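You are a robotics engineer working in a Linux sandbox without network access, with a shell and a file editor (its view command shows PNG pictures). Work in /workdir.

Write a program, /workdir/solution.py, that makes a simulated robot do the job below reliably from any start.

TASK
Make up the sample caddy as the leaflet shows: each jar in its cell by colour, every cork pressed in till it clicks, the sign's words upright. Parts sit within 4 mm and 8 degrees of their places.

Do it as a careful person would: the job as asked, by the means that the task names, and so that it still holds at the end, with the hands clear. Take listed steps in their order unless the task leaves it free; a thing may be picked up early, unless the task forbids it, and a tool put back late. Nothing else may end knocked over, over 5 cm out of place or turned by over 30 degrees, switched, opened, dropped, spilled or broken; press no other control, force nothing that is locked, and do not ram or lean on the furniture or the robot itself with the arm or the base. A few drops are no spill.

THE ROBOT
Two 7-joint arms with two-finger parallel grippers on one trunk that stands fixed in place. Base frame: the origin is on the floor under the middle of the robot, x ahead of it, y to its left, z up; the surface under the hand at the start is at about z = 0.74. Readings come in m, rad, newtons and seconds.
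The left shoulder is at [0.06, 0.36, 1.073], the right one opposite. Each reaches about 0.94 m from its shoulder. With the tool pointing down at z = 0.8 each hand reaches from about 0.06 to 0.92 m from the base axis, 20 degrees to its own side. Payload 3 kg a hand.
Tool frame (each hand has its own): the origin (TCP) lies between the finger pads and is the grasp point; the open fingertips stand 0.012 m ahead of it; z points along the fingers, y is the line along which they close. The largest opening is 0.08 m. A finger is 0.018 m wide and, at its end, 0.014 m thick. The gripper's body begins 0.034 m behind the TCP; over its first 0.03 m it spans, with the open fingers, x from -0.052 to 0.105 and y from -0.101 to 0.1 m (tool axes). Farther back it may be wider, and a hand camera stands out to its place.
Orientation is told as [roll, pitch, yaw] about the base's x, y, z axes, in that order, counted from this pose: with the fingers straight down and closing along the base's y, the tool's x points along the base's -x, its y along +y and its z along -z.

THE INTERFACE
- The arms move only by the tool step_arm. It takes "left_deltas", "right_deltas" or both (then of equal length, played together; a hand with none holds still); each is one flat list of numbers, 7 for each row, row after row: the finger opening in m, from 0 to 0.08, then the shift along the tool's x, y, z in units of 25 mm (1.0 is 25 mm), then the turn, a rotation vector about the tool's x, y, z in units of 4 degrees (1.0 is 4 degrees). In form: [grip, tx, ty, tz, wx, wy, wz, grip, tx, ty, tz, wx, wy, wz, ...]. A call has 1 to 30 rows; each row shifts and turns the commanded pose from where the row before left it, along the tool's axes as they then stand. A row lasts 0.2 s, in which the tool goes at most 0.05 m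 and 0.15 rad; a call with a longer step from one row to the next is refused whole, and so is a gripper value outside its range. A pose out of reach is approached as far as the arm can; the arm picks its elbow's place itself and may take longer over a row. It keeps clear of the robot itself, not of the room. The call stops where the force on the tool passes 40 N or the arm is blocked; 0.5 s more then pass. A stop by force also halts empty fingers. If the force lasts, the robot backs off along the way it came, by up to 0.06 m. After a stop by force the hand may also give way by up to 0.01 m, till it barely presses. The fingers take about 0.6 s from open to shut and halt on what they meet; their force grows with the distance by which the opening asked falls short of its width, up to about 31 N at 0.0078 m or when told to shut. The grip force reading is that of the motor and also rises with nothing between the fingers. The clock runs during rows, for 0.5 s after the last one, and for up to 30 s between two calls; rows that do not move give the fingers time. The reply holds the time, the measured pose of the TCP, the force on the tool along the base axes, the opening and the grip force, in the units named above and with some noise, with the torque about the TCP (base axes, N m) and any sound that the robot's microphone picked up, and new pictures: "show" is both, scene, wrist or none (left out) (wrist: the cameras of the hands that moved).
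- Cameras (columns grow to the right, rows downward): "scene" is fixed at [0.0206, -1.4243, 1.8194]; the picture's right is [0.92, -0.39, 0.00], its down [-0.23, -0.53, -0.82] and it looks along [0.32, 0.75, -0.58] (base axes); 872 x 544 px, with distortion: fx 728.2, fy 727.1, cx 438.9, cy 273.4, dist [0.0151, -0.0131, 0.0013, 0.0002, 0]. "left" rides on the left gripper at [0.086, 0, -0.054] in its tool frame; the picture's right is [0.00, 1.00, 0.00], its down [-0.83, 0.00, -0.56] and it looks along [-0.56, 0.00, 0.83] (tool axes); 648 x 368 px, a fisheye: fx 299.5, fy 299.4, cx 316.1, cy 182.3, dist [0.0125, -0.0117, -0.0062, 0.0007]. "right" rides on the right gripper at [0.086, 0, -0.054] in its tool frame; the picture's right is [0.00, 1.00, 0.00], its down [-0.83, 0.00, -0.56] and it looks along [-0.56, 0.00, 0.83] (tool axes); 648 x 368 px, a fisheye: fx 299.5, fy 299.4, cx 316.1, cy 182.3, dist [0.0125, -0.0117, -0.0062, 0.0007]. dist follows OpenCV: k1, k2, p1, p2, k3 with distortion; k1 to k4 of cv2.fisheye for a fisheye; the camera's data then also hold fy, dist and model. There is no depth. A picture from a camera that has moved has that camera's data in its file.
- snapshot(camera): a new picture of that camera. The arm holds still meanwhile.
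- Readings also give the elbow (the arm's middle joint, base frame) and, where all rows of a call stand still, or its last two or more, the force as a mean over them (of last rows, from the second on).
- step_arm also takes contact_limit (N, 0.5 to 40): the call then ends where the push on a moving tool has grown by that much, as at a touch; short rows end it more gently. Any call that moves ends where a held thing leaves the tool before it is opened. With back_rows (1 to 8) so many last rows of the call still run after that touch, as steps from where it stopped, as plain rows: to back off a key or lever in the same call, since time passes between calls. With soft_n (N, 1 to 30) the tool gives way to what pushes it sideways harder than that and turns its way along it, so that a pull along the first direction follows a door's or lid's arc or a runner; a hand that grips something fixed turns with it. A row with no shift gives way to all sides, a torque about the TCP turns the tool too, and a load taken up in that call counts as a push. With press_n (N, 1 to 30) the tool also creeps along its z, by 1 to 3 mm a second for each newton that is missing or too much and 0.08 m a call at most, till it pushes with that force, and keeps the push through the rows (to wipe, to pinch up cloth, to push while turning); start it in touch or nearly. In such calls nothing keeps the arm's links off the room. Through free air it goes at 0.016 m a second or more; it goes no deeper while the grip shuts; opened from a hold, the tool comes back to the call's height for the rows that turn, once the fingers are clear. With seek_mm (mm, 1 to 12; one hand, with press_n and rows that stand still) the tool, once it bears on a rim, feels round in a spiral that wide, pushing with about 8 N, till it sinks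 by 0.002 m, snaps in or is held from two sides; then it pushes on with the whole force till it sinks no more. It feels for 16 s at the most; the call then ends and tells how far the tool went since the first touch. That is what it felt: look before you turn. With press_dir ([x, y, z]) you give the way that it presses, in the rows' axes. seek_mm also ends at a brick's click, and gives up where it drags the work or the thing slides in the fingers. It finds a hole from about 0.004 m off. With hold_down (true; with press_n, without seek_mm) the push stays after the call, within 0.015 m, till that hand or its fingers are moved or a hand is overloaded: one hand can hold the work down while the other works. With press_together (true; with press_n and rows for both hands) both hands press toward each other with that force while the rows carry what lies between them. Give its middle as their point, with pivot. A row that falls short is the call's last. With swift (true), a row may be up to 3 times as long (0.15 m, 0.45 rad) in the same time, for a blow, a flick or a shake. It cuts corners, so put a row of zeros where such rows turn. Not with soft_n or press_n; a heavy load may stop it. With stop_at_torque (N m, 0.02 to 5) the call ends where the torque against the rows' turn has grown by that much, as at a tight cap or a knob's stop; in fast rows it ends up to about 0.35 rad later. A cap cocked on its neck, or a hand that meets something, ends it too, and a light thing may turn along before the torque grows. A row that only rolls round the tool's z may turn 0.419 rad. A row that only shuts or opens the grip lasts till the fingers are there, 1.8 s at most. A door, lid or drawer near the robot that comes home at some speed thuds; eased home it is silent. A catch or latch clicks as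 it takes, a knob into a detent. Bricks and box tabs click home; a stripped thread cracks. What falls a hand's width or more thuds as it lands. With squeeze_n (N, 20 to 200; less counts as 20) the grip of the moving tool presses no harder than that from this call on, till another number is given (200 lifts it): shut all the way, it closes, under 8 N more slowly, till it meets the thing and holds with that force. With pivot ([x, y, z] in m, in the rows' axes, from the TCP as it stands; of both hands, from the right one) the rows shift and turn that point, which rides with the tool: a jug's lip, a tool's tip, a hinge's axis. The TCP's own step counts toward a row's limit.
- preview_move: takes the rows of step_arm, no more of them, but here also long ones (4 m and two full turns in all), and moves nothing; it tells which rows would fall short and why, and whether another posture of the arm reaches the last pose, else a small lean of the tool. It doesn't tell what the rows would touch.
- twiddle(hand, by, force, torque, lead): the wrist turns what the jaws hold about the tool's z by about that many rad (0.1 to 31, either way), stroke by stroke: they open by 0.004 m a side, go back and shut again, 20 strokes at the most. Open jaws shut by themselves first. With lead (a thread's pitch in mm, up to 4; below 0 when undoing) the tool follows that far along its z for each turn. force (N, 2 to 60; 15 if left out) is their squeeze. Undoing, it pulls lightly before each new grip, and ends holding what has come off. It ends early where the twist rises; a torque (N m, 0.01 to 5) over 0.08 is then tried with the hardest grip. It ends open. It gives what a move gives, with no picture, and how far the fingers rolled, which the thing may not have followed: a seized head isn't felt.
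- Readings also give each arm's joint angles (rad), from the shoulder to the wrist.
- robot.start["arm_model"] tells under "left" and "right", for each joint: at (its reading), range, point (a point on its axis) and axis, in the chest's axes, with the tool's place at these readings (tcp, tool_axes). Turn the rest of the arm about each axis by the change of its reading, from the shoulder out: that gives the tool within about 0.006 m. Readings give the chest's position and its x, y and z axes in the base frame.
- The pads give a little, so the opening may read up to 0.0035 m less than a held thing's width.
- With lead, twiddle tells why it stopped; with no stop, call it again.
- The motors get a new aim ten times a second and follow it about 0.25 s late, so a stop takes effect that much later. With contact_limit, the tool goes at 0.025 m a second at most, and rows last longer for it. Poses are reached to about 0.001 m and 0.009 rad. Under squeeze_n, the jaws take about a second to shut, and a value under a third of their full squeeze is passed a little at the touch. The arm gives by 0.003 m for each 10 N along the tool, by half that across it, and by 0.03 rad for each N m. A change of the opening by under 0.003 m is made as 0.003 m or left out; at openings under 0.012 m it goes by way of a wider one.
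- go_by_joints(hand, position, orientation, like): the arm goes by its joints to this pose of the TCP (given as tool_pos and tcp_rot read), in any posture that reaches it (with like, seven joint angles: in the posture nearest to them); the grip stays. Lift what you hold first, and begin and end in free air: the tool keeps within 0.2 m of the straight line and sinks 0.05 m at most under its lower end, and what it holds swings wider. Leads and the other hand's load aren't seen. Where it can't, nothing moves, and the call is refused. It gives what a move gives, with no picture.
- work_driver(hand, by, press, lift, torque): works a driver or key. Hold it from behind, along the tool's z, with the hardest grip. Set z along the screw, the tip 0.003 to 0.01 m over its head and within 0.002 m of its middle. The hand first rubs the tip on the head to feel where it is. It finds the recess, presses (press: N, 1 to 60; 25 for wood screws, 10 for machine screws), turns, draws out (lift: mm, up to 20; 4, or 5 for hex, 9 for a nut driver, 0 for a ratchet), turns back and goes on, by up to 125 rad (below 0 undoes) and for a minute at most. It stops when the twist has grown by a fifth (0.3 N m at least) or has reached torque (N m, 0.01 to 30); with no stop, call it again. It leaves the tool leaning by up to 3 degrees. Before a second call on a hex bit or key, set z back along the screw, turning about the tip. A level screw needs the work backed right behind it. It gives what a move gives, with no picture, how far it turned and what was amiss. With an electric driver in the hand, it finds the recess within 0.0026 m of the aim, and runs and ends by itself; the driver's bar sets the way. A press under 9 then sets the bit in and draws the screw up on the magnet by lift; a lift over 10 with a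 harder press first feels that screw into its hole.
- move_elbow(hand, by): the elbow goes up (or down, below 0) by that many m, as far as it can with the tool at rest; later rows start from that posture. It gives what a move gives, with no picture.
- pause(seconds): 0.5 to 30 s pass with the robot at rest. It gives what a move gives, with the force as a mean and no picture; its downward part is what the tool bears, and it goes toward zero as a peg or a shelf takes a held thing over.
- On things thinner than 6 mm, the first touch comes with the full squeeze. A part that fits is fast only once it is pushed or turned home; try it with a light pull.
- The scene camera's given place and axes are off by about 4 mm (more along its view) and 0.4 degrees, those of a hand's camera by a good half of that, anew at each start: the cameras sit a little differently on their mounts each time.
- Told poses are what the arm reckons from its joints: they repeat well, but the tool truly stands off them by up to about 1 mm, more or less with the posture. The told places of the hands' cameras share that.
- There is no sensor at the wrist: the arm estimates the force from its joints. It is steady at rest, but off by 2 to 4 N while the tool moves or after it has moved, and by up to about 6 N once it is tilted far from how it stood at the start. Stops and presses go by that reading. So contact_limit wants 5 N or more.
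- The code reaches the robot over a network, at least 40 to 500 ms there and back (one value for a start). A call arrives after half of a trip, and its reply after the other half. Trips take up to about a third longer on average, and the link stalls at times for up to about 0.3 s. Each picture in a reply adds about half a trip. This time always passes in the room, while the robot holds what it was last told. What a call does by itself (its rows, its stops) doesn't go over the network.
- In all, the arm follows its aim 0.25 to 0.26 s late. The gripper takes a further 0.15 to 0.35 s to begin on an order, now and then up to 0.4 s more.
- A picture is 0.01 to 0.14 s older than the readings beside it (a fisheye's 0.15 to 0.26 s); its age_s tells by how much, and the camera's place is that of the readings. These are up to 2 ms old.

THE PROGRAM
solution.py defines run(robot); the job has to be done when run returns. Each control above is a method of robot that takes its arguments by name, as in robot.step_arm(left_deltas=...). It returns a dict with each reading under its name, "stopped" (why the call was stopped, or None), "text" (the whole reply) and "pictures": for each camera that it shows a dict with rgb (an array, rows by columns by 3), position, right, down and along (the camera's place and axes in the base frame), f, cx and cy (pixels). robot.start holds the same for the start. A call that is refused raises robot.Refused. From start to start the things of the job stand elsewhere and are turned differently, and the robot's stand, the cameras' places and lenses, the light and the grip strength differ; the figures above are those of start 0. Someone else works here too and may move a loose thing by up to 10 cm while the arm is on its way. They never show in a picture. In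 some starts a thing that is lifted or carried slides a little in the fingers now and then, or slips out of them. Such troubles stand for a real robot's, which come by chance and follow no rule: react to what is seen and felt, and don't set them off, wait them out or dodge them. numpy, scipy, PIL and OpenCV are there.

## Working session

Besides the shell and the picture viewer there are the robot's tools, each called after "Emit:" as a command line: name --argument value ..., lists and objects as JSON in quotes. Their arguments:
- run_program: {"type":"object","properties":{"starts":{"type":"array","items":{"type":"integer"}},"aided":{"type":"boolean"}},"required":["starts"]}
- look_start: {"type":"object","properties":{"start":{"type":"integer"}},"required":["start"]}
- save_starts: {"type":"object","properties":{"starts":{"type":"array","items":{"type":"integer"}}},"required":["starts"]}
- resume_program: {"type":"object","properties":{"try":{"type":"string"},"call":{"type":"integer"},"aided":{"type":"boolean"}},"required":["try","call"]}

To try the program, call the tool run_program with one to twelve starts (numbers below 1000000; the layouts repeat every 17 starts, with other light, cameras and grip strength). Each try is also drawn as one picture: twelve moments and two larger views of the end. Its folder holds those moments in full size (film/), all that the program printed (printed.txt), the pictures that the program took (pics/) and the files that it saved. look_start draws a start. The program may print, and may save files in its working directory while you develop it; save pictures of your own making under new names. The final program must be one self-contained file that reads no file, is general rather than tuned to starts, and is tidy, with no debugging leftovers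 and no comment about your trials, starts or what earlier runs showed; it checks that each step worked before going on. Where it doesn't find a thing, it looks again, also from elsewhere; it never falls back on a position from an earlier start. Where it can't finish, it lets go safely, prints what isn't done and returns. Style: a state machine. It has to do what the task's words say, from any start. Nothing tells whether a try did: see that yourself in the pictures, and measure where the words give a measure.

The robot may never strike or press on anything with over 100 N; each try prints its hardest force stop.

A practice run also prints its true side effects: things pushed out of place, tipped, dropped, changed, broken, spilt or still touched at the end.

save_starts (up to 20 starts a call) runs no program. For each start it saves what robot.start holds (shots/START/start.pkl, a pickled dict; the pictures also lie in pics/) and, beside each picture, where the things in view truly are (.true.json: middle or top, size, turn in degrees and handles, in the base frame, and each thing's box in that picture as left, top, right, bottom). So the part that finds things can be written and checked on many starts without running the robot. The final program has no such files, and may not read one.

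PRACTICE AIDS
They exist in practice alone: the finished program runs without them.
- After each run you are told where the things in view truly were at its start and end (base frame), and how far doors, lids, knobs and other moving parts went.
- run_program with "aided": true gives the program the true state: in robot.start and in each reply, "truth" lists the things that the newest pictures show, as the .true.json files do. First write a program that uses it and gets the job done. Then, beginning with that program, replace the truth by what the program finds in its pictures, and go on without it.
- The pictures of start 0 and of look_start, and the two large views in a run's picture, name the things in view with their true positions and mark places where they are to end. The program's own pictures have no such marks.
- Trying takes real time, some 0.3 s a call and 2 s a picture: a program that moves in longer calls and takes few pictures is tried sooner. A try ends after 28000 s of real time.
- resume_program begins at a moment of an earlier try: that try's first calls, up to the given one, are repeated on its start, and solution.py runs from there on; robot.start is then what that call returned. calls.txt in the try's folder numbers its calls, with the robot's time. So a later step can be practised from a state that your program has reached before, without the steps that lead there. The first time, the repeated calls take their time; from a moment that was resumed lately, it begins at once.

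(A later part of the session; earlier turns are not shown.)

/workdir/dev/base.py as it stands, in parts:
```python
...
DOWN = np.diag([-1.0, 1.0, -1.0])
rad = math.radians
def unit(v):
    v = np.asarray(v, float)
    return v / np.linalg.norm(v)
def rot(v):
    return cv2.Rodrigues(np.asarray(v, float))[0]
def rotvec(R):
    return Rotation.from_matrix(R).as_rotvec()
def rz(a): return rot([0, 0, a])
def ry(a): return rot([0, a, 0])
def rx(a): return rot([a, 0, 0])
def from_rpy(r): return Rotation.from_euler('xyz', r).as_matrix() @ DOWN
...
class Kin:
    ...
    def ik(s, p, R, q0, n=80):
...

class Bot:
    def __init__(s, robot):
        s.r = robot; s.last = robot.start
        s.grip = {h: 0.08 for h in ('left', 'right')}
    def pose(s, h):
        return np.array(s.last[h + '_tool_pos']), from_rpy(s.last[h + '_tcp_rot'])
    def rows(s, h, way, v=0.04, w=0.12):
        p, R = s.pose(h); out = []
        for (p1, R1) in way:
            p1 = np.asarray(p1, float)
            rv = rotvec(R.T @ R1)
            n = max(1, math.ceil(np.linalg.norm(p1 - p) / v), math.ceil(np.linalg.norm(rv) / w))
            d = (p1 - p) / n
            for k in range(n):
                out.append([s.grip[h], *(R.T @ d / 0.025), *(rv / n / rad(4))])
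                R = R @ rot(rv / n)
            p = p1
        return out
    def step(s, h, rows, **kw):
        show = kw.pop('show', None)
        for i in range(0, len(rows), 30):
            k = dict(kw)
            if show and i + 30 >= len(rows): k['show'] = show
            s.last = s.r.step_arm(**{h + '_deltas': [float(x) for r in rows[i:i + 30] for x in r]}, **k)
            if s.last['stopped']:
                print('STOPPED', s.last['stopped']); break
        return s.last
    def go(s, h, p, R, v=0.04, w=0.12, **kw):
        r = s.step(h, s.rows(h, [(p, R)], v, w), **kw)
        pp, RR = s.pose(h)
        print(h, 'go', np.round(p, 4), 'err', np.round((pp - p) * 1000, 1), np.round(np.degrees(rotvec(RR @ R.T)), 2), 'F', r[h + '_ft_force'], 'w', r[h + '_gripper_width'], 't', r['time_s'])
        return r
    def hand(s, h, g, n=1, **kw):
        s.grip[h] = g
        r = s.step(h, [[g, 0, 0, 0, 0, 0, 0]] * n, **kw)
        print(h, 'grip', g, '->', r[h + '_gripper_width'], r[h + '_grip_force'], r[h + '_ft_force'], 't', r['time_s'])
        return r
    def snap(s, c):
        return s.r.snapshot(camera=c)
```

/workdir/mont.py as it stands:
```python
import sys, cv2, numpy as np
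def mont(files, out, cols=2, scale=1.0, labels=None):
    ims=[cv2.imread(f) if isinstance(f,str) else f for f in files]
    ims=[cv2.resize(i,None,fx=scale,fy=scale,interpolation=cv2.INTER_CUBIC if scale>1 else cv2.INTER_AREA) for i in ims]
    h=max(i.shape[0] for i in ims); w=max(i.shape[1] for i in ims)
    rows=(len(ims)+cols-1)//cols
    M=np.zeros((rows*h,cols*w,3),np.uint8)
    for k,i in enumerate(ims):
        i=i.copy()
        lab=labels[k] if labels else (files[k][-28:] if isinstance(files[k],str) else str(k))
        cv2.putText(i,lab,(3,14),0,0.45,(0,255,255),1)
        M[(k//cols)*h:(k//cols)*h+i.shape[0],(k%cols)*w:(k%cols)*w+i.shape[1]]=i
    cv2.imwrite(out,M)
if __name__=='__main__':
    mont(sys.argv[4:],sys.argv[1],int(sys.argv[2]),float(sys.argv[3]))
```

Emit:
run_program --starts '[15]' --aided true

```text
start 15: the program ran to its end; ended at 61 s after 46 calls; force stops 0; side effects: none; picture: runs/004_start15/film.png
truly, at the start (base frame, m): sample caddy middle [0.746, 0.068, 0.762], turned -90.0 degrees; long divider middle [0.841, -0.172, 0.768], turned -90.0 degrees; short divider middle [0.796, -0.172, 0.768], turned -90.0 degrees; short divider middle [0.751, -0.172, 0.768], turned -90.0 degrees; sample jar middle [0.621, 0.423, 0.778], turned -155.0 degrees; sample jar middle [0.839, 0.47, 0.778], turned 104.0 degrees; sample jar middle [0.718, 0.476, 0.778], turned 52.0 degrees; sample jar middle [0.767, 0.216, 0.778], turned -52.0 degrees; sample jar middle [0.618, 0.228, 0.778], turned -40.0 degrees; sample jar middle [0.806, 0.387, 0.778], turned -91.0 degrees; sample spoon middle [0.836, -0.322, 0.802], turned -90.0 degrees; header sign middle [0.886, -0.172, 0.805], turned -90.0 degrees; cork stopper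 middle [0.776, -0.052, 0.756], turned -172.0 degrees; cork stopper middle [0.713, -0.156, 0.759], turned -113.0 degrees; cork stopper middle [0.583, 0.007, 0.751], turned -78.0 degrees; cork stopper middle [0.537, -0.077, 0.751], turned -80.0 degrees
truly, at the end (base frame, m): sample caddy middle [0.438, 0.167, 0.762], turned -40.0 degrees; long divider middle [0.841, -0.172, 0.768], turned -90.0 degrees; short divider middle [0.796, -0.172, 0.768], turned -90.0 degrees; short divider middle [0.751, -0.172, 0.768], turned -90.0 degrees; sample jar middle [0.621, 0.423, 0.778], turned -155.0 degrees; sample jar middle [0.839, 0.47, 0.778], turned 104.0 degrees; sample jar middle [0.718, 0.476, 0.778], turned 52.0 degrees; sample jar middle [0.767, 0.216, 0.778], turned -52.0 degrees; sample jar middle [0.618, 0.228, 0.778], turned -40.0 degrees; sample jar middle [0.806, 0.387, 0.778], turned -91.0 degrees; sample spoon middle [0.836, -0.322, 0.802], turned -90.0 degrees; header sign middle [0.886, -0.172, 0.805], turned -90.0 degrees; cork stopper middle [0.776, -0.052, 0.756], turned -172.0 degrees; cork stopper middle [0.713, -0.156, 0.759], turned -113.0 degrees; cork stopper middle [0.583, 0.007, 0.751], turned -78.0 degrees; cork stopper middle [0.537, -0.077, 0.751], turned -80.0 degrees
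002, -1.576] [0.4, -0.3, -0.3] [0.21, 0.06, 0.02] 23.4
z+2 [0.68, 0.0698, 0.843] [-0.004, 0.002, -1.576] [0.3, -0.1, -0.3] [0.15, 0.04, -0.05] 24.3
z+2 [0.68, 0.07, 0.8409] [-0.004, 0.002, -1.576] [0.4, -0.2, -0.3] [0.1, 0.06, -0.1] 25.1
left go [0.68 0.07 0.85] err [-0.3  0.5 -0.4] [0.06 0.11 0.22] F [0.1, -0.3, -1.2] w 0.08 t 26.0
left go [0.68 0.07 0.85] err [-0.2 -0.1  1.3] [0.06 0.   0.22] F [0.0, -0.2, -1.0] w 0.08 t 26.9
left go [0.68 0.07 0.85] err [ 0.1 -0.3 -0.3] [-0.4  -0.23 -0.3 ] F [0.0, -0.4, -1.2] w 0.08 t 27.7
left go [0.68 0.07 0.85] err [ 0.4 -0.3  0. ] [0.11 0.   0.33] F [0.0, -0.4, -1.0] w 0.08 t 28.6
left grip 0.0 -> 0.0 26.3 [0.0, -0.3, -1.0] t 30.0
left go [ 0.786 -0.012  0.81 ] err [-8.7  6.1  2.5] [ 0.11 -0.11 -0.18] F [-1.1, -0.7, -0.4] w 0.0 t 31.8
left go [ 0.786 -0.012  0.78 ] err [-8.7  6.5 27.9] [ 0.17 -0.17 -0.18] F [-0.3, -0.2, -0.1] w 0.0 t 33.2
touch [0.7773, -0.0055, 0.8079] [0.003, 0.003, -1.574] [-0.3, -0.2, -0.1] [-0.05, -0.03, 0.0] 33.2
left go [ 0.786 -0.012  0.83 ] err [ -8.4   6.3 -19. ] [ 0.17 -0.11 -0.18] F [-0.9, 0.0, -0.1] w 0.0 t 34.1
left grip 0.04 -> 0.0401 0.0 [-0.8, 0.1, -0.2] t 35.5
left go [0.686 0.068 0.82 ] err [-0.1 -1.1 -0.7] [-0.    0.11  0.27] F [-1.9, -0.2, -0.8] w 0.0401 t 38.1
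left go [0.686 0.068 0.77 ] err [0.2 0.1 1. ] [-0.23  0.   -0.07] F [0.0, 0.9, -0.1] w 0.0401 t 40.4
before [0.6862, 0.0681, 0.771] [0.0, -0.004, -1.572] [-0.1, 0.9, -0.1] [-0.16, 0.09, -0.16] 42.0
left grip 0.0 -> 0.0101 34.3 [-2.9, 0.8, 0.4] t 43.3
left go [0.686 0.068 0.8  ] err [-0.5  1.6 -0.5] [ 0.17  0.11 -0.01] F [1.3, 1.1, -10.9] w 0.0101 t 45.2
lifted [0.6853, 0.0691, 0.7992] [0.002, 0.002, -1.571] [0.6, 0.0, -10.3] [0.18, 0.76, -0.07] 47.0
[{'name': 'sample caddy', 'centre': [0.746, 0.069, 0.79], 'size': [0.196, 0.13, 0.044], 'yaw': -90.0, 'tilt': 1, 'foot_top_z': [0.766, 0.813]}]
left go [0.66  0.068 0.86 ] err [-0.4 -0.4  0.1] [ 0.    0.29 -0.01] F [-1.1, -0.3, -11.4] w 0.0103 t 49.0
left go [0.4  0.12 0.86] err [ 0.9 -0.3 -1.2] [-0.24 -0.47  0.07] F [-1.6, -0.8, -11.7] w 0.0104 t 53.0
STOPPED stopped in row 19 (left hand): the force on the tool changed by as much as was asked; the commanded pose now lies on the row's line, as far along as the tool got
left go [0.4   0.12  0.765] err [-0.9  0.5  5.8] [ 0.21 -0.55  0.3 ] F [-1.1, 1.0, -8.7] w 0.0101 t 57.8
left grip 0.04 -> 0.0401 0.0 [-0.3, -0.7, -0.9] t 59.2
left go [0.4  0.12 0.9 ] err [-0.5  0.3  0.8] [ 0.32  0.03 -0.28] F [-0.2, -1.0, 0.6] w 0.0401 t 60.7
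```

```bash
cd /workdir; R=runs/004_start15; head -32 $R/printed.txt | cut -c1-200
```

```text
left go [0.68 0.07 0.85] err [ 0.4  0.6 -0.3] [0.17 0.17 0.1 ] F [-0.9, -0.1, -0.7] w 0.08 t 3.4
a [0.6804, 0.0706, 0.8497] [-0.003, 0.003, -1.569] [-0.9, -0.1, -0.7] [0.12, 0.1, 0.07] 3.4
zero [0.6801, 0.0704, 0.8491] [-0.002, 0.002, -1.568] [-0.6, 0.0, -0.9] [0.13, 0.08, 0.04] 4.3
zero [0.68, 0.0704, 0.8491] [-0.002, 0.002, -1.568] [-0.6, 0.0, -0.9] [0.13, 0.08, 0.03] 5.2
zero [0.6801, 0.0704, 0.8491] [-0.002, 0.002, -1.568] [-0.6, -0.1, -0.8] [0.14, 0.08, 0.04] 6.2
y+0.2 [0.6801, 0.0704, 0.8491] [-0.002, 0.002, -1.568] [-0.6, 0.0, -0.8] [0.13, 0.08, 0.03] 7.0
y+0.2 [0.6801, 0.0704, 0.8491] [-0.002, 0.002, -1.568] [-0.6, -0.1, -0.8] [0.13, 0.07, 0.04] 7.9
y+0.2 [0.6801, 0.0704, 0.8491] [-0.002, 0.002, -1.568] [-0.6, 0.0, -0.8] [0.13, 0.09, 0.05] 8.8
y+0.2 [0.6807, 0.0704, 0.8496] [-0.002, 0.002, -1.568] [-0.6, -0.5, -0.8] [0.18, 0.02, 0.0] 9.6
y+0.2 [0.6807, 0.0705, 0.8496] [-0.002, 0.002, -1.568] [-0.6, -0.5, -0.8] [0.18, 0.02, -0.01] 10.5
y-0.2 [0.6807, 0.0705, 0.8496] [-0.002, 0.002, -1.568] [-0.5, -0.5, -0.7] [0.18, 0.02, 0.0] 11.3
y-0.2 [0.6807, 0.0705, 0.8496] [-0.002, 0.002, -1.568] [-0.5, -0.5, -0.8] [0.18, 0.01, 0.0] 12.2
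y-0.2 [0.6807, 0.0705, 0.8496] [-0.002, 0.002, -1.568] [-0.5, -0.5, -0.7] [0.17, 0.01, 0.0] 13.1
y-0.2 [0.6799, 0.07, 0.8494] [-0.002, 0.002, -1.568] [-0.4, -0.4, -0.5] [0.17, 0.11, -0.01] 13.9
y-0.2 [0.68, 0.07, 0.8495] [-0.002, 0.002, -1.568] [-0.5, -0.4, -0.6] [0.17, 0.11, -0.02] 14.8
wz+ [0.68, 0.0701, 0.8495] [-0.002, 0.002, -1.576] [-0.2, -0.4, -0.4] [0.18, 0.17, -0.08] 15.6
wz+ [0.68, 0.0701, 0.8494] [-0.002, 0.002, -1.576] [-0.3, -0.4, -0.5] [0.19, 0.18, -0.08] 16.4
wz+ [0.68, 0.0701, 0.8495] [-0.002, 0.002, -1.576] [-0.3, -0.4, -0.5] [0.18, 0.17, -0.09] 17.3
wz+ [0.6801, 0.0701, 0.8496] [-0.002, 0.002, -1.585] [-0.3, -0.6, -0.5] [0.19, 0.18, -0.15] 18.2
wz- [0.68, 0.0701, 0.8495] [-0.002, 0.002, -1.585] [-0.3, -0.6, -0.6] [0.19, 0.19, -0.15] 19.0
wz- [0.6801, 0.0701, 0.8495] [-0.002, 0.002, -1.576] [-0.1, -0.6, -0.6] [0.23, 0.16, -0.11] 19.9
wz- [0.6801, 0.0701, 0.8495] [-0.002, 0.002, -1.576] [-0.1, -0.6, -0.6] [0.24, 0.16, -0.11] 20.7
wz- [0.6801, 0.0701, 0.8495] [-0.002, 0.002, -1.576] [-0.1, -0.6, -0.6] [0.24, 0.16, -0.11] 21.6
z+2 [0.6801, 0.0699, 0.847] [-0.002, 0.002, -1.576] [0.0, -0.1, -0.6] [0.13, 0.11, 0.01] 22.4
z+2 [0.6799, 0.07, 0.8452] [-0.004, 0.002, -1.576] [0.4, -0.3, -0.3] [0.21, 0.06, 0.02] 23.4
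z+2 [0.68, 0.0698, 0.843] [-0.004, 0.002, -1.576] [0.3, -0.1, -0.3] [0.15, 0.04, -0.05] 24.3
z+2 [0.68, 0.07, 0.8409] [-0.004, 0.002, -1.576] [0.4, -0.2, -0.3] [0.1, 0.06, -0.1] 25.1
left go [0.68 0.07 0.85] err [-0.3  0.5 -0.4] [0.06 0.11 0.22] F [0.1, -0.3, -1.2] w 0.08 t 26.0
left go [0.68 0.07 0.85] err [-0.2 -0.1  1.3] [0.06 0.   0.22] F [0.0, -0.2, -1.0] w 0.08 t 26.9
left go [0.68 0.07 0.85] err [ 0.1 -0.3 -0.3] [-0.4  -0.23 -0.3 ] F [0.0, -0.4, -1.2] w 0.08 t 27.7
left go [0.68 0.07 0.85] err [ 0.4 -0.3  0. ] [0.11 0.   0.33] F [0.0, -0.4, -1.0] w 0.08 t 28.6
left grip 0.0 -> 0.0 26.3 [0.0, -0.3, -1.0] t 30.0
```

```bash
cd /workdir/dev
python3 - <<'EOF'
s=open('base.py').read()
i=s.index('class Bot')
s=s[:i]+'''class Bot:
    def __init__(s, robot):
        s.r = robot; s.last = robot.start
        s.grip = {h: 0.08 for h in ('left', 'right')}
        s.cmd = {h: s.pose(h) for h in ('left', 'right')}
    def pose(s, h):
        return np.array(s.last[h + '_tool_pos']), from_rpy(s.last[h + '_tcp_rot'])
    def rows(s, h, way, v=0.04, w=0.12):
        p, R = s.cmd[h]; out = []
        for (p1, R1) in way:
            p1 = np.asarray(p1, float)
            rv = rotvec(R.T @ R1)
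            n = max(1, math.ceil(np.linalg.norm(p1 - p) / v - 1e-6), math.ceil(np.linalg.norm(rv) / w - 1e-6))
            d = (p1 - p) / n
            for k in range(n):
                out.append([s.grip[h], *(R.T @ d / 0.025), *(rv / n / rad(4))])
                R = R @ rot(rv / n)
            p = p1
        return out
    def step(s, h, rows, **kw):
        show = kw.pop('show', None)
        for i in range(0, len(rows), 30):
            k = dict(kw)
            if show and i + 30 >= len(rows): k['show'] = show
            s.last = s.r.step_arm(**{h + '_deltas': [float(x) for r in rows[i:i + 30] for x in r]}, **k)
            p, R = s.cmd[h]
            for r in rows[i:i + 30]:
                p = p + R @ np.array(r[1:4]) * 0.025; R = R @ rot(np.array(r[4:7]) * rad(4))
            s.cmd[h] = (p, R)
            extra = [l for l in s.last['text'].split('\\n') if not l.startswith(('time_s', 'left_', 'right_', 'chest', 'left joints', 'right joints', 'pictures'))]
            if extra: print('   TEXT', extra)
            if s.last['stopped'] or 'press_n' in kw or 'soft_n' in kw:
                s.cmd[h] = (s.pose(h)[0], R)
                break
        return s.last
    def go(s, h, p, R, v=0.04, w=0.12, **kw):
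        r = s.step(h, s.rows(h, [(p, R)], v, w), **kw)
        pp, RR = s.pose(h)
        print(h, 'go', np.round(p, 4), 'err', np.round((pp - p) * 1000, 1), np.round(np.degrees(rotvec(RR @ R.T)), 2), 'F', r[h + '_ft_force'], r[h + '_moment'], 'w', r[h + '_gripper_width'], 't', r['time_s'])
        return r
    def hand(s, h, g, n=1, **kw):
        s.grip[h] = g
        r = s.step(h, [[g, 0, 0, 0, 0, 0, 0]] * n, **kw)
        print(h, 'grip', g, '->', r[h + '_gripper_width'], r[h + '_grip_force'], r[h + '_ft_force'], r[h + '_moment'], 't', r['time_s'])
        return r
    def snap(s, c):
        return s.r.snapshot(camera=c)
    def truth(s, name):
        for t in s.last['truth']:
            if name in t['name']: print('   TRUE', t['name'], t['centre'], t['yaw'], t['tilt'], t['foot_top_z'])
def T(yaw=0, tilt=0, side=0):
    return ry(-rad(tilt)) @ rx(rad(side)) @ rz(rad(yaw)) @ DOWN
'''
open('base.py','w').write(s)
EOF
cat > p3.py <<'EOF'
def run(robot):
    b = Bot(robot)
    h='right'
    P=np.array([0.60,-0.1,0.9]); R=T(90)
    b.go(h,P,R)
    rs=np.random.RandomState(0)
    for d,a in [(0.003,0.03),(0.003,0.03),(0.003,0.03),(0.006,0.06),(0.006,0.06),(0.006,0.06),(0.003,0),(0.003,0),(0.01,0),(0.01,0),(0.02,0),(0.02,0)]:
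        Q=P+unit(rs.randn(3))*d; S=rot(unit(rs.randn(3))*a)@R
        b.step(h,b.rows(h,[(Q,S),(P,R)]))
        pp,RR=b.pose(h); print(d,a,np.round((pp - P) * 1000, 1), np.round(np.degrees(rotvec(RR @ R.T)), 2), b.last['time_s'])
    for k in range(4):
        b.go(h,P-[0,0,0.002*(k+1)],R)
    b.go(h,P-[0,0,0.03],R,v=0.002,contact_limit=6)
    b.go(h,P-[0,0,0.05],R,v=0.004)
    b.go(h,P-[0,0,0.06],R,v=0.001)
    # long divider
    b.hand(h,0.02)
    b.go(h,[0.80,-0.272,0.84],T(90,0,10))
    b.go(h,[0.841,-0.272,0.815],T(90,0,10),v=0.02,show='wrist')
    b.go(h,[0.841,-0.272,0.786],T(90,0,10),v=0.01,show='wrist')
    b.hand(h,0.0,show='wrist'); b.truth('long')
    b.go(h,[0.841,-0.272,0.815],T(90,0,10),v=0.005); b.truth('long')
    b.go(h,[0.80,-0.272,0.85],T(90,0,10),v=0.02,show='wrist'); b.truth('long')
    b.go('left',[0.56,0.05,0.86],T(-20,25))
    b.go(h,[0.7385,-0.016,0.84],T(90,0,10),v=0.03)
    b.go(h,[0.7385,-0.016,0.826],T(90,0,10),v=0.007,show='wrist'); b.truth('long'); b.snap('left')
    b.go(h,[0.7385,-0.016,0.787],T(90,0,10),v=0.002,contact_limit=6,show='wrist'); b.truth('long'); b.snap('left')
    if b.pose(h)[0][2]>0.80:
        b.step(h,[[0,0,0,0,0,0,0]]*2,press_n=10,seek_mm=3,press_dir=[float(v) for v in b.cmd[h][1].T@[0,0,-1]],show='wrist'); print(b.last['text']); b.truth('long'); b.snap('left')
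    b.hand(h,0.02); b.truth('long'); b.truth('caddy')
    b.go(h,b.cmd[h][0]+[0,0,0.06],T(90,0,10),show='wrist')
    # sign
    b.go('left',[0.5,0.25,0.95],T(0,0))
    b.hand(h,0.04)
    b.go(h,[0.80,-0.29,0.92],T(90,9,20))
    b.go(h,[0.882,-0.285,0.885],T(90,9,20),v=0.02)
    b.go(h,[0.884,-0.275,0.860],T(90,9,20),v=0.01,show='wrist')
    b.hand(h,0.0,show='wrist'); b.truth('sign')
    for k in range(6):
        b.go(h,[0.884-0.002*k,-0.275,0.865+0.005*k],T(90,9,20),v=0.005); b.truth('sign')
    b.go(h,[0.84,-0.275,0.95],T(90,9,20),v=0.02,show='wrist'); b.truth('sign')
    b.go(h,[0.6,-0.2,0.95],T(90,0,20),v=0.03,show='both'); b.truth('sign')
EOF
cat base.py p3.py > ../solution.py
```

```text
(no output)
```

Emit:
run_program --starts '[9]' --aided true

```text
start 9: the program ran to its end; ended at 93 s after 49 calls; force stops 1, the hardest at 44 N; side effects: none; picture: runs/005_start9/film.png
truly, at the start (base frame, m): sample caddy middle [0.746, -0.032, 0.762], turned -90.0 degrees; long divider middle [0.841, -0.272, 0.768], turned -90.0 degrees; short divider middle [0.796, -0.272, 0.768], turned -90.0 degrees; short divider middle [0.751, -0.272, 0.768], turned -90.0 degrees; sample jar middle [0.625, 0.254, 0.778], turned 168.0 degrees; sample jar middle [0.8, 0.399, 0.778], turned -17.0 degrees; sample jar middle [0.67, 0.468, 0.77], turned 172.0 degrees; sample jar middle [0.829, 0.146, 0.778], turned 63.0 degrees; sample jar middle [0.73, 0.165, 0.778], turned 111.0 degrees; sample jar middle [0.846, 0.242, 0.778], turned -138.0 degrees; sample spoon middle [0.836, -0.422, 0.802], turned -90.0 degrees; header sign middle [0.886, -0.272, 0.805], turned -90.0 degrees; cork stopper middle [0.673, -0.297, 0.759], turned -19.0 degrees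; cork stopper middle [0.865, -0.044, 0.751], turned -156.0 degrees; cork stopper middle [0.562, -0.122, 0.751], turned -117.0 degrees; cork stopper middle [0.683, -0.533, 0.751], turned -9.0 degrees
truly, at the end (base frame, m): sample caddy middle [0.746, -0.032, 0.762], turned -90.0 degrees; long divider middle [0.864, -0.271, 0.768], turned -90.0 degrees; short divider middle [0.82, -0.272, 0.768], turned -90.0 degrees; short divider middle [0.775, -0.272, 0.768], turned -90.0 degrees; sample jar middle [0.625, 0.254, 0.778], turned 168.0 degrees; sample jar middle [0.8, 0.399, 0.778], turned -17.0 degrees; sample jar middle [0.67, 0.468, 0.77], turned 172.0 degrees; sample jar middle [0.829, 0.146, 0.778], turned 63.0 degrees; sample jar middle [0.73, 0.165, 0.778], turned 111.0 degrees; sample jar middle [0.846, 0.242, 0.778], turned -138.0 degrees; sample spoon middle [0.86, -0.422, 0.802], turned -90.0 degrees; header sign middle [0.911, -0.27, 0.805], turned -90.0 degrees; cork stopper middle [0.697, -0.297, 0.759], turned -18.0 degrees; cork stopper middle [0.865, -0.044, 0.751], turned -156.0 degrees; cork stopper middle [0.562, -0.122, 0.751], turned -117.0 degrees; cork stopper middle [0.683, -0.533, 0.751], turned -9.0 degrees
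1.6] [-0.36, 0.26, -0.16] w 0.0399 t 73.0
   TEXT ['stops so far: 1, the hardest at 44 N']
right go [ 0.882 -0.285  0.885] err [-8.7  1.2  2.2] [-0.71 -5.7  -0.11] F [1.7, 0.2, 1.3] [-0.33, 0.2, -0.02] w 0.0399 t 75.0
   TEXT ['stops so far: 1, the hardest at 44 N']
right go [ 0.884 -0.275  0.86 ] err [-4.4 -1.4  7.8] [-0.89 -6.42 -0.45] F [0.9, -2.7, 7.7] [-0.38, 0.02, -0.05] w 0.0401 t 76.7
   TEXT ['stops so far: 1, the hardest at 44 N']
right grip 0.0 -> 0.0 29.0 [2.3, 1.2, 0.7] [-0.09, 0.23, 0.06] t 78.8
   TRUE header sign [0.911, -0.27, 0.805] -90.0 1 [0.748, 0.863]
   TEXT ['stops so far: 1, the hardest at 44 N']
right go [ 0.884 -0.275  0.865] err [-5.8  1.1  2.8] [-0.92 -6.04 -0.32] F [1.6, 1.0, -1.1] [-0.25, 0.31, -0.24] w 0.0 t 80.3
   TRUE header sign [0.911, -0.27, 0.805] -90.0 1 [0.748, 0.863]
   TEXT ['stops so far: 1, the hardest at 44 N']
right go [ 0.882 -0.275  0.87 ] err [-6.6  0.9  1.8] [-0.91 -6.15 -0.36] F [2.5, 1.0, -0.4] [-0.31, 0.39, -0.21] w 0.0 t 81.7
   TRUE header sign [0.911, -0.27, 0.805] -90.0 1 [0.748, 0.863]
   TEXT ['stops so far: 1, the hardest at 44 N']
right go [ 0.88  -0.275  0.875] err [-7.4  1.1  1.7] [-0.92 -6.04 -0.32] F [2.5, 0.5, -1.0] [-0.26, 0.3, -0.03] w 0.0 t 83.2
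   TRUE header sign [0.911, -0.27, 0.805] -90.0 1 [0.748, 0.863]
   TEXT ['stops so far: 1, the hardest at 44 N']
right go [ 0.878 -0.275  0.88 ] err [-8.2  0.8  1.7] [-0.92 -6.04 -0.32] F [2.5, 0.0, -0.1] [-0.06, 0.37, -0.05] w 0.0 t 84.7
   TRUE header sign [0.911, -0.27, 0.805] -90.0 1 [0.748, 0.863]
   TEXT ['stops so far: 1, the hardest at 44 N']
right go [ 0.876 -0.275  0.885] err [-8.3  1.1  1.4] [-0.91 -6.15 -0.36] F [2.8, -0.6, -0.8] [0.11, 0.3, -0.26] w 0.0 t 86.2
   TRUE header sign [0.911, -0.27, 0.805] -90.0 1 [0.748, 0.863]
   TEXT ['stops so far: 1, the hardest at 44 N']
right go [ 0.874 -0.275  0.89 ] err [-8.9  1.4  0.8] [-0.91 -6.15 -0.36] F [2.1, 0.0, -0.3] [-0.14, 0.21, -0.14] w 0.0 t 87.7
   TRUE header sign [0.911, -0.27, 0.805] -90.0 1 [0.748, 0.863]
   TEXT ['stops so far: 1, the hardest at 44 N']
right go [ 0.84  -0.275  0.95 ] err [-15.6   2.2  -2.4] [-0.91 -6.15 -0.36] F [2.3, -0.1, -0.1] [0.08, 0.24, -0.25] w 0.0 t 89.5
   TRUE header sign [0.911, -0.27, 0.805] -90.0 1 [0.748, 0.863]
   TEXT ['stops so far: 1, the hardest at 44 N']
right go [ 0.6  -0.2   0.95] err [-13.    3.6 -28.8] [-0.95 -6.06 -0.53] F [2.0, -0.2, 1.0] [-0.13, 0.14, 0.14] w 0.0 t 92.7
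   TRUE header sign [0.911, -0.27, 0.805] -90.0 1 [0.748, 0.863]
```

```bash
cd /workdir; R=$(ls -d runs/* | tail -1); echo $R; cut -c1-330 $R/printed.txt; ls $R/pics | grep png | tr '\n' ' '
```

```text
runs/005_start9
right go [ 0.6 -0.1  0.9] err [ 0.2 -0.1 -0.5] [-0.11  0.11  0.3 ] F [1.6, -0.1, 0.9] [0.16, -0.03, -0.09] w 0.0801 t 3.6
0.003 0.03 [ 0.6 -0.4 -0.5] [-0.11  0.11  0.13] 5.1
0.003 0.03 [-0.2 -0.5 -0.4] [-0.17 -0.11  0.07] 6.6
0.003 0.03 [ 0.2 -0.5 -0.5] [-0.17 -0.    0.07] 8.0
0.006 0.06 [ 0.  -0.3 -0.3] [-0.    0.17  0.07] 9.4
0.006 0.06 [ 0.7 -0.4 -0.2] [ 0.    0.17 -0.1 ] 10.9
0.006 0.06 [ 0.1 -0.6 -0.7] [-0.4  -0.23  0.13] 12.3
0.003 0 [ 0.9  0.  -0.7] [-0.    0.17  0.01] 13.8
0.003 0 [ 0.9  0.  -0.7] [-0.    0.17  0.01] 15.2
0.01 0 [ 0.4  0.1 -1. ] [-0.    0.17  0.01] 16.6
0.01 0 [-0.2  0.  -0.6] [-0.    0.17  0.01] 18.0
0.02 0 [ 0.3 -0.8 -1.4] [-0.    0.17  0.01] 19.4
0.02 0 [-0.3  0.1 -0.9] [-0.    0.17  0.01] 20.9
right go [ 0.6   -0.1    0.898] err [-0.1 -0.2 -0.2] [-0.    0.17  0.01] F [1.9, 0.0, -0.2] [0.08, 0.11, -0.05] w 0.0801 t 22.1
right go [ 0.6   -0.1    0.896] err [-0.2 -0.3 -0.5] [-0.    0.17  0.01] F [1.1, 0.4, 0.9] [0.01, 0.12, 0.06] w 0.0801 t 23.4
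right go [ 0.6   -0.1    0.894] err [-0.3  0.  -0.4] [-0.    0.17  0.01] F [1.2, 0.6, 1.0] [-0.1, 0.03, 0.04] w 0.0801 t 24.7
right go [ 0.6   -0.1    0.892] err [-0.1 -0.3 -0.6] [-0.    0.17  0.01] F [1.3, 0.9, 0.6] [-0.02, 0.18, 0.06] w 0.0801 t 25.9
right go [ 0.6  -0.1   0.87] err [-0.1  0.1 -0.3] [-0.    0.17  0.01] F [2.1, 0.5, 1.5] [-0.08, 0.31, -0.01] w 0.0801 t 29.2
right go [ 0.6  -0.1   0.85] err [ 0.1 -0.1 -0.5] [-0.    0.17  0.01] F [1.5, 0.4, 1.7] [-0.08, 0.0, 0.01] w 0.0801 t 31.3
right go [ 0.6  -0.1   0.84] err [-0.2 -0.6 -0.6] [-0.    0.17  0.01] F [1.6, 1.5, 1.4] [-0.16, 0.05, 0.0] w 0.0801 t 34.3
right grip 0.02 -> 0.0201 0.0 [1.7, 1.5, 1.2] [-0.15, 0.06, 0.01] t 36.2
right go [ 0.8   -0.272  0.84 ] err [ 0.   0.  -0.9] [ 0.03  0.39 -0.15] F [1.4, 0.9, 1.0] [-0.16, 0.18, -0.16] w 0.0201 t 38.6
right go [ 0.841 -0.272  0.815] err [ 4.2 -0.5 11.7] [-0.49 -2.65 -0.44] F [-7.6, -0.6, 19.4] [-0.61, -1.53, -0.21] w 0.0201 t 40.3
   TEXT ['stops so far: 1, the hardest at 44 N', 'stopped in row 3 (right hand): the force on the tool passed its limit at 44 N (the readings are from after the stop); the commanded pose is now the measured one']
right go [ 0.841 -0.272  0.786] err [13.  -1.1 36.8] [-1.24 -7.64 -0.56] F [1.2, -1.3, 4.3] [-0.2, 0.11, -0.13] w 0.0201 t 42.2
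   TEXT ['stops so far: 1, the hardest at 44 N']
right grip 0.0 -> 0.0 30.6 [0.0, -0.4, 4.9] [-0.23, -0.29, -0.2] t 43.9
   TRUE long divider [0.864, -0.271, 0.768] -90.0 0 [0.748, 0.788]
   TEXT ['stops so far: 1, the hardest at 44 N']
right go [ 0.841 -0.272  0.815] err [ 4.  -0.9  7.3] [-1.07 -7.58 -0.56] F [7.7, -1.0, 12.8] [-0.12, -0.1, -0.1] w 0.0 t 46.1
   TRUE long divider [0.864, -0.271, 0.768] -90.0 0 [0.748, 0.788]
   TEXT ['stops so far: 1, the hardest at 44 N']
right go [ 0.8   -0.272  0.85 ] err [-4.7  1.3 -7.7] [-0.75 -6.1  -0.56] F [1.8, 0.3, -0.6] [0.01, 0.19, -0.05] w 0.0 t 47.7
   TRUE long divider [0.864, -0.271, 0.768] -90.0 0 [0.748, 0.788]
   TEXT ['stops so far: 1, the hardest at 44 N']
left go [0.56 0.05 0.86] err [-0.2 -0.7  0.9] [0.12 0.04 0.15] F [0.7, 0.5, 0.5] [0.06, 0.09, 0.23] w 0.0801 t 50.2
   TEXT ['stops so far: 1, the hardest at 44 N']
right go [ 0.7385 -0.016   0.84  ] err [ -0.4   0.2 -17.2] [-0.75 -5.93 -0.53] F [1.9, 0.5, 0.2] [-0.09, 0.22, 0.06] w 0.0 t 53.8
   TEXT ['stops so far: 1, the hardest at 44 N']
right go [ 0.7385 -0.016   0.826 ] err [  0.6   0.9 -16.7] [-0.75 -5.93 -0.53] F [0.8, 0.1, 0.5] [-0.13, 0.04, 0.07] w 0.0 t 55.9
   TRUE long divider [0.864, -0.271, 0.768] -90.0 0 [0.748, 0.788]
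   TEXT ['stops so far: 1, the hardest at 44 N']
right go [ 0.7385 -0.016   0.787 ] err [  4.7   1.  -16. ] [-0.75 -5.93 -0.53] F [2.3, 1.8, 1.6] [-0.22, 0.17, 0.04] w 0.0 t 62.0
   TRUE long divider [0.864, -0.271, 0.768] -90.0 0 [0.748, 0.788]
   TEXT ['stops so far: 1, the hardest at 44 N']
right grip 0.02 -> 0.0201 0.1 [2.3, 1.7, 1.5] [-0.21, 0.17, 0.04] t 64.6
   TRUE long divider [0.864, -0.271, 0.768] -90.0 0 [0.748, 0.788]
   TRUE sample caddy [0.746, -0.032, 0.762] -90.0 0 [0.74, 0.784]
   TEXT ['stops so far: 1, the hardest at 44 N']
right go [ 0.7385 -0.016   0.847 ] err [ -1.5   1.4 -17.1] [-0.75 -5.93 -0.53] F [1.1, -0.5, -1.1] [0.01, 0.05, -0.05] w 0.0201 t 66.0
   TEXT ['stops so far: 1, the hardest at 44 N']
left go [0.5  0.25 0.95] err [-0.6 -0.8 -0.5] [-0.11 -0.11 -0.11] F [0.7, -0.2, -0.5] [0.04, 0.1, 0.29] w 0.0801 t 68.5
   TEXT ['stops so far: 1, the hardest at 44 N']
right grip 0.04 -> 0.0399 0.0 [1.2, -0.3, 0.2] [0.12, 0.07, -0.15] t 70.2
   TEXT ['stops so far: 1, the hardest at 44 N']
right go [ 0.8  -0.29  0.92] err [-11.6   1.1  -6.8] [-0.71 -5.75 -0.24] F [1.7, 0.9, 1.6] [-0.36, 0.26, -0.16] w 0.0399 t 73.0
   TEXT ['stops so far: 1, the hardest at 44 N']
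right go [ 0.882 -0.285  0.885] err [-8.7  1.2  2.2] [-0.71 -5.7  -0.11] F [1.7, 0.2, 1.3] [-0.33, 0.2, -0.02] w 0.0399 t 75.0
   TEXT ['stops so far: 1, the hardest at 44 N']
right go [ 0.884 -0.275  0.86 ] err [-4.4 -1.4  7.8] [-0.89 -6.42 -0.45] F [0.9, -2.7, 7.7] [-0.38, 0.02, -0.05] w 0.0401 t 76.7
   TEXT ['stops so far: 1, the hardest at 44 N']
right grip 0.0 -> 0.0 29.0 [2.3, 1.2, 0.7] [-0.09, 0.23, 0.06] t 78.8
   TRUE header sign [0.911, -0.27, 0.805] -90.0 1 [0.748, 0.863]
   TEXT ['stops so far: 1, the hardest at 44 N']
right go [ 0.884 -0.275  0.865] err [-5.8  1.1  2.8] [-0.92 -6.04 -0.32] F [1.6, 1.0, -1.1] [-0.25, 0.31, -0.24] w 0.0 t 80.3
   TRUE header sign [0.911, -0.27, 0.805] -90.0 1 [0.748, 0.863]
   TEXT ['stops so far: 1, the hardest at 44 N']
right go [ 0.882 -0.275  0.87 ] err [-6.6  0.9  1.8] [-0.91 -6.15 -0.36] F [2.5, 1.0, -0.4] [-0.31, 0.39, -0.21] w 0.0 t 81.7
   TRUE header sign [0.911, -0.27, 0.805] -90.0 1 [0.748, 0.863]
   TEXT ['stops so far: 1, the hardest at 44 N']
right go [ 0.88  -0.275  0.875] err [-7.4  1.1  1.7] [-0.92 -6.04 -0.32] F [2.5, 0.5, -1.0] [-0.26, 0.3, -0.03] w 0.0 t 83.2
   TRUE header sign [0.911, -0.27, 0.805] -90.0 1 [0.748, 0.863]
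   TEXT ['stops so far: 1, the hardest at 44 N']
right go [ 0.878 -0.275  0.88 ] err [-8.2  0.8  1.7] [-0.92 -6.04 -0.32] F [2.5, 0.0, -0.1] [-0.06, 0.37, -0.05] w 0.0 t 84.7
   TRUE header sign [0.911, -0.27, 0.805] -90.0 1 [0.748, 0.863]
   TEXT ['stops so far: 1, the hardest at 44 N']
right go [ 0.876 -0.275  0.885] err [-8.3  1.1  1.4] [-0.91 -6.15 -0.36] F [2.8, -0.6, -0.8] [0.11, 0.3, -0.26] w 0.0 t 86.2
   TRUE header sign [0.911, -0.27, 0.805] -90.0 1 [0.748, 0.863]
   TEXT ['stops so far: 1, the hardest at 44 N']
right go [ 0.874 -0.275  0.89 ] err [-8.9  1.4  0.8] [-0.91 -6.15 -0.36] F [2.1, 0.0, -0.3] [-0.14, 0.21, -0.14] w 0.0 t 87.7
   TRUE header sign [0.911, -0.27, 0.805] -90.0 1 [0.748, 0.863]
   TEXT ['stops so far: 1, the hardest at 44 N']
right go [ 0.84  -0.275  0.95 ] err [-15.6   2.2  -2.4] [-0.91 -6.15 -0.36] F [2.3, -0.1, -0.1] [0.08, 0.24, -0.25] w 0.0 t 89.5
   TRUE header sign [0.911, -0.27, 0.805] -90.0 1 [0.748, 0.863]
   TEXT ['stops so far: 1, the hardest at 44 N']
right go [ 0.6  -0.2   0.95] err [-13.    3.6 -28.8] [-0.95 -6.06 -0.53] F [2.0, -0.2, 1.0] [-0.13, 0.14, 0.14] w 0.0 t 92.7
   TRUE header sign [0.911, -0.27, 0.805] -90.0 1 [0.748, 0.863]
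000_left.png 000_right.png 000_scene.png 029_right.png 031_right.png 032_right.png 035_right.png 039_right.png 040_left.png 041_right.png 043_left.png 045_right.png 052_right.png 053_right.png 062_right.png 063_right.png 063_scene.png 
```

```bash
cd /workdir
python3 - <<'EOF'
import cv2
from mont import mont
R='runs/005_start9/'
im=cv2.imread(R+'film.png'); print(im.shape)
import os; print(sorted(os.listdir(R+'film')))
a=cv2.imread('shots/2/pics/000_scene.png')[0:130,240:640]; b=cv2.imread('shots/10/pics/000_scene.png')[0:200,130:660]
mont([cv2.imread(R+'pics/029_right.png'),cv2.imread(R+'pics/052_right.png'),cv2.resize(b,None,fx=1.2,fy=1.2),cv2.resize(a,None,fx=1.6,fy=1.6)],'v/a.png',2)
EOF
```

```text
(1000, 1280, 3)
['00_0s.png', '01_5s.png', '02_17s.png', '03_22s.png', '04_34s.png', '05_40s.png', '06_54s.png', '07_62s.png', '08_75s.png', '09_80s.png', '10_93s.png', '11_93s.png']
```

View /workdir/v/a.png

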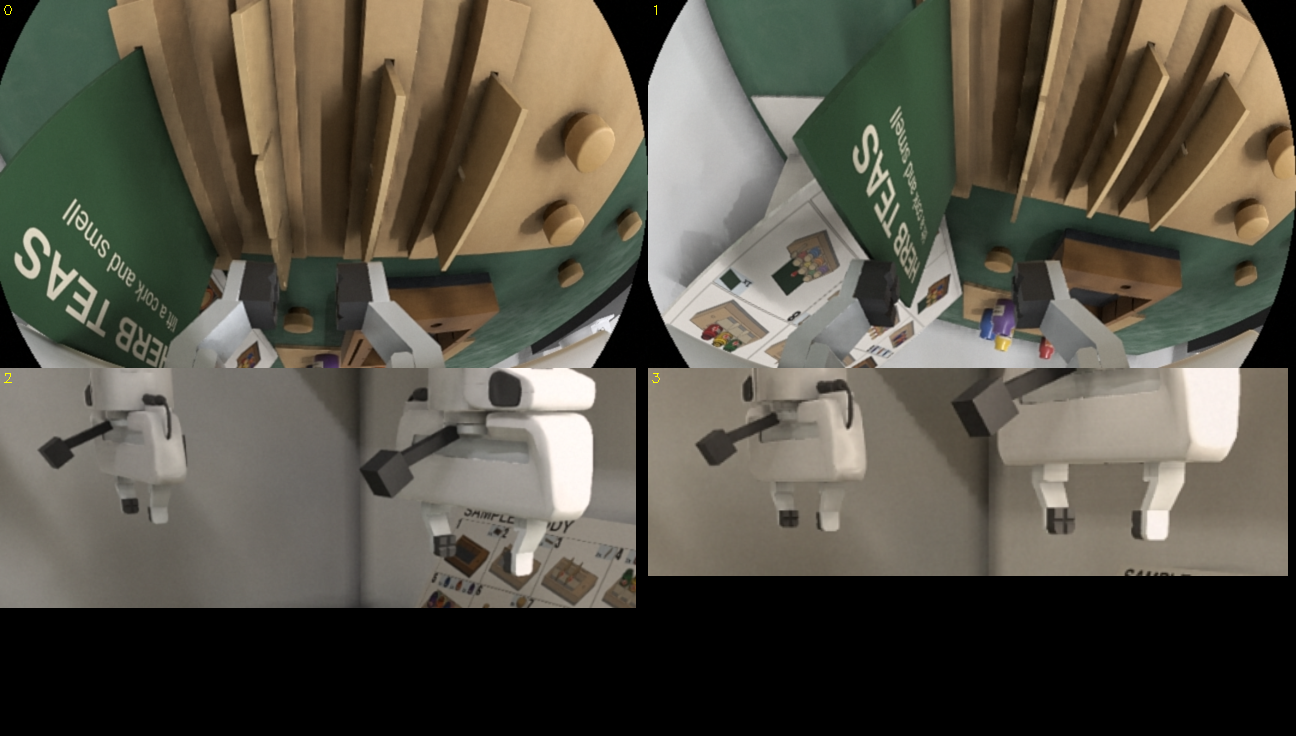

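```bash
cd /workdir/dev; python3 - <<'EOF'
s=open('base.py').read()
s=s.replace("'right joints', 'pictures'))","'right joints', 'pictures', 'stops so far'))")
s=s.replace("""                s.cmd[h] = (s.pose(h)[0], R)
""","""                s.cmd[h] = s.pose(h) if 'now the measured' in s.last['text'] else (s.pose(h)[0], R)
""")
open('base.py','w').write(s)
EOF
python3 - <<'EOF'
from base import *
import pickle
s=pickle.load(open('../shots/9/start.pkl','rb'))
K=Kin(s['arm_model']['right'],np.array([0,0,1.073]))
for x,y in [(.836,-.122),(.836,-.272),(.886,-.172),(.886,-.272),(.936,-.172)]:
  for side in (0,10,20,30,40):
    out=None
    for lean in range(0,30):
        q,e=K.ik(np.array([x,y-.01,.885]),T(90,lean,side),np.array([0.2,1,0,1,0,1,-1.]))
        if e<3e-4 and q[3]>.55: out=lean;break
    print(x,y,side,out,np.round(q,2))
EOF
```

```text
0.836 -0.122 0 1 [ 0.26  1.21  0.06  0.61 -0.07  1.3  -1.27]
0.836 -0.122 10 0 [ 0.18  1.14  0.15  0.76  0.03  1.2  -1.34]
0.836 -0.122 20 0 [ 0.1   1.1   0.24  0.88  0.14  1.11 -1.43]
0.836 -0.122 30 0 [ 0.01  1.09  0.34  0.95  0.24  1.05 -1.53]
0.836 -0.122 40 0 [-0.08  1.12  0.45  0.98  0.35  1.03 -1.63]
0.836 -0.272 0 0 [ 0.07  0.99  0.05  1.02 -0.05  1.14 -1.45]
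0.836 -0.272 10 0 [-0.02  0.98  0.14  1.05  0.06  1.11 -1.54]
0.836 -0.272 20 0 [-0.11  0.99  0.24  1.06  0.17  1.1  -1.63]
0.836 -0.272 30 0 [-0.2   1.02  0.33  1.05  0.27  1.12 -1.71]
0.836 -0.272 40 0 [-0.28  1.07  0.42  1.03  0.36  1.15 -1.79]
0.886 -0.172 0 12 [ 0.21  1.23  0.03  0.64 -0.09  1.07 -1.32]
0.886 -0.172 10 10 [ 0.14  1.24  0.14  0.63  0.02  1.08 -1.42]
0.886 -0.172 20 9 [ 0.06  1.24  0.24  0.65  0.12  1.07 -1.53]
0.886 -0.172 30 8 [ 0.    1.3   0.34  0.58  0.21  1.11 -1.61]
0.886 -0.172 40 9 [-0.07  1.31  0.45  0.63  0.29  1.09 -1.73]
0.886 -0.272 0 7 [ 0.08  1.22  0.04  0.62 -0.06  1.18 -1.46]
0.886 -0.272 10 6 [ 0.01  1.25  0.14  0.57  0.04  1.2  -1.54]
0.886 -0.272 20 6 [-0.06  1.26  0.24  0.58  0.13  1.2  -1.63]
0.886 -0.272 30 7 [-0.13  1.27  0.34  0.62  0.22  1.18 -1.72]
0.886 -0.272 40 9 [-0.2   1.29  0.45  0.65  0.31  1.17 -1.83]
0.936 -0.172 0 None [ 0.24  1.38 -0.07  0.47 -0.06  0.8  -1.3 ]
0.936 -0.172 10 28 [ 0.15  1.32  0.13  0.59 -0.03  0.72 -1.45]
0.936 -0.172 20 28 [ 0.07  1.32  0.28  0.62  0.07  0.71 -1.64]
0.936 -0.172 30 29 [-0.    1.37  0.44  0.59  0.16  0.73 -1.82]
0.936 -0.172 40 None [-0.12  1.44  0.76  0.58  0.02  0.79 -1.92]
```

```bash
cd /workdir/dev; cat > p4.py <<'EOF'
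def find(b,name): return [t for t in b.last['truth'] if name in t['name']]
def run(robot):
    b = Bot(robot)
    h='right'
    S=np.array(find(b,'sign')[0]['centre']); lean=8 if S[0]<0.9 else 27
    b.hand(h,0.04)
    R=T(90,lean,20); G=np.array([S[0],S[1]-0.015,0.862])
    b.go(h,G-[0.08,0.02,-0.08],R)
    b.go(h,G-[0.012,0,-0.03],R,v=0.02)
    b.go(h,G,R,v=0.01,show='wrist')
    b.hand(h,0.0,show='wrist'); b.truth('sign')
    for k in range(6):
        b.go(h,G+[-0.0008*k*lean/8,0,0.005*(k+1)],R,v=0.005); b.truth('sign')
    b.go(h,G+[-0.05,0,0.09],R,v=0.02,show='wrist'); b.truth('sign'); b.truth('long')
    H=np.array([0.50,0.10,1.0])
    b.go('left',H+[0,0.055+0.08,0.08],T(-90,0,-40)); b.hand('left',0.03)
    b.go(h,H+[0,-0.015,0],T(90,0,20),v=0.03,show='both'); b.truth('sign')
    b.go('left',H+[0,0.050,-0.002],T(-90,0,-40),v=0.01,show='both')
    b.hand('left',0.0); b.hand(h,0.03); b.truth('sign')
    b.go(h,H+[0,-0.05,0.06],T(90,0,20),v=0.02); b.truth('sign')
    b.go('left',[0.45,0.35,1.0],T(-90,0,-40),show='wrist'); b.truth('sign')
    if S[0]>0.9: return
    b.hand(h,0.02)
    b.go(h,[0.80,-0.272,0.9],T(90,0,10))
    b.go(h,[0.841,-0.272,0.815],T(90,0,10),v=0.02)
    b.go(h,[0.841,-0.272,0.786],T(90,0,10),v=0.01,show='wrist')
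    b.hand(h,0.0,show='wrist'); b.truth('long')
    b.go(h,[0.841,-0.272,0.815],T(90,0,10),v=0.005); b.truth('long')
    b.go(h,[0.80,-0.272,0.85],T(90,0,10),v=0.02,show='wrist'); b.truth('long')
    b.go(h,[0.7385,-0.016,0.84],T(90,0,10),v=0.03)
    for dx,dy in [(0.003,0),(0.002,0),(0.001,0),(0,0.003),(0,0.0015),(0,0)]:
        print('offset',dx,dy)
        b.go(h,[0.7385+dx,-0.016+dy,0.826],T(90,0,10),v=0.007,show='wrist' if dx+dy==0 else None)
        b.go(h,[0.7385+dx,-0.016+dy,0.808],T(90,0,10),v=0.002,contact_limit=6); b.truth('long')
    b.go(h,[0.7385,-0.016,0.785],T(90,0,10),v=0.002,contact_limit=6,show='wrist'); b.truth('long')
    if b.pose(h)[0][2]>0.80:
        b.step(h,[[0,0,0,0,0,0,0]]*2,press_n=10,seek_mm=3,press_dir=[float(v) for v in b.cmd[h][1].T@[0,0,-1]],show='wrist'); print(b.pose(h)[0]); b.truth('long')
    b.hand(h,0.02); b.truth('long'); b.truth('caddy')
    b.go(h,b.cmd[h][0]+[0,0,0.06],T(90,0,10),show='wrist')
EOF
cat base.py p4.py > ../solution.py
```

```text
(no output)
```

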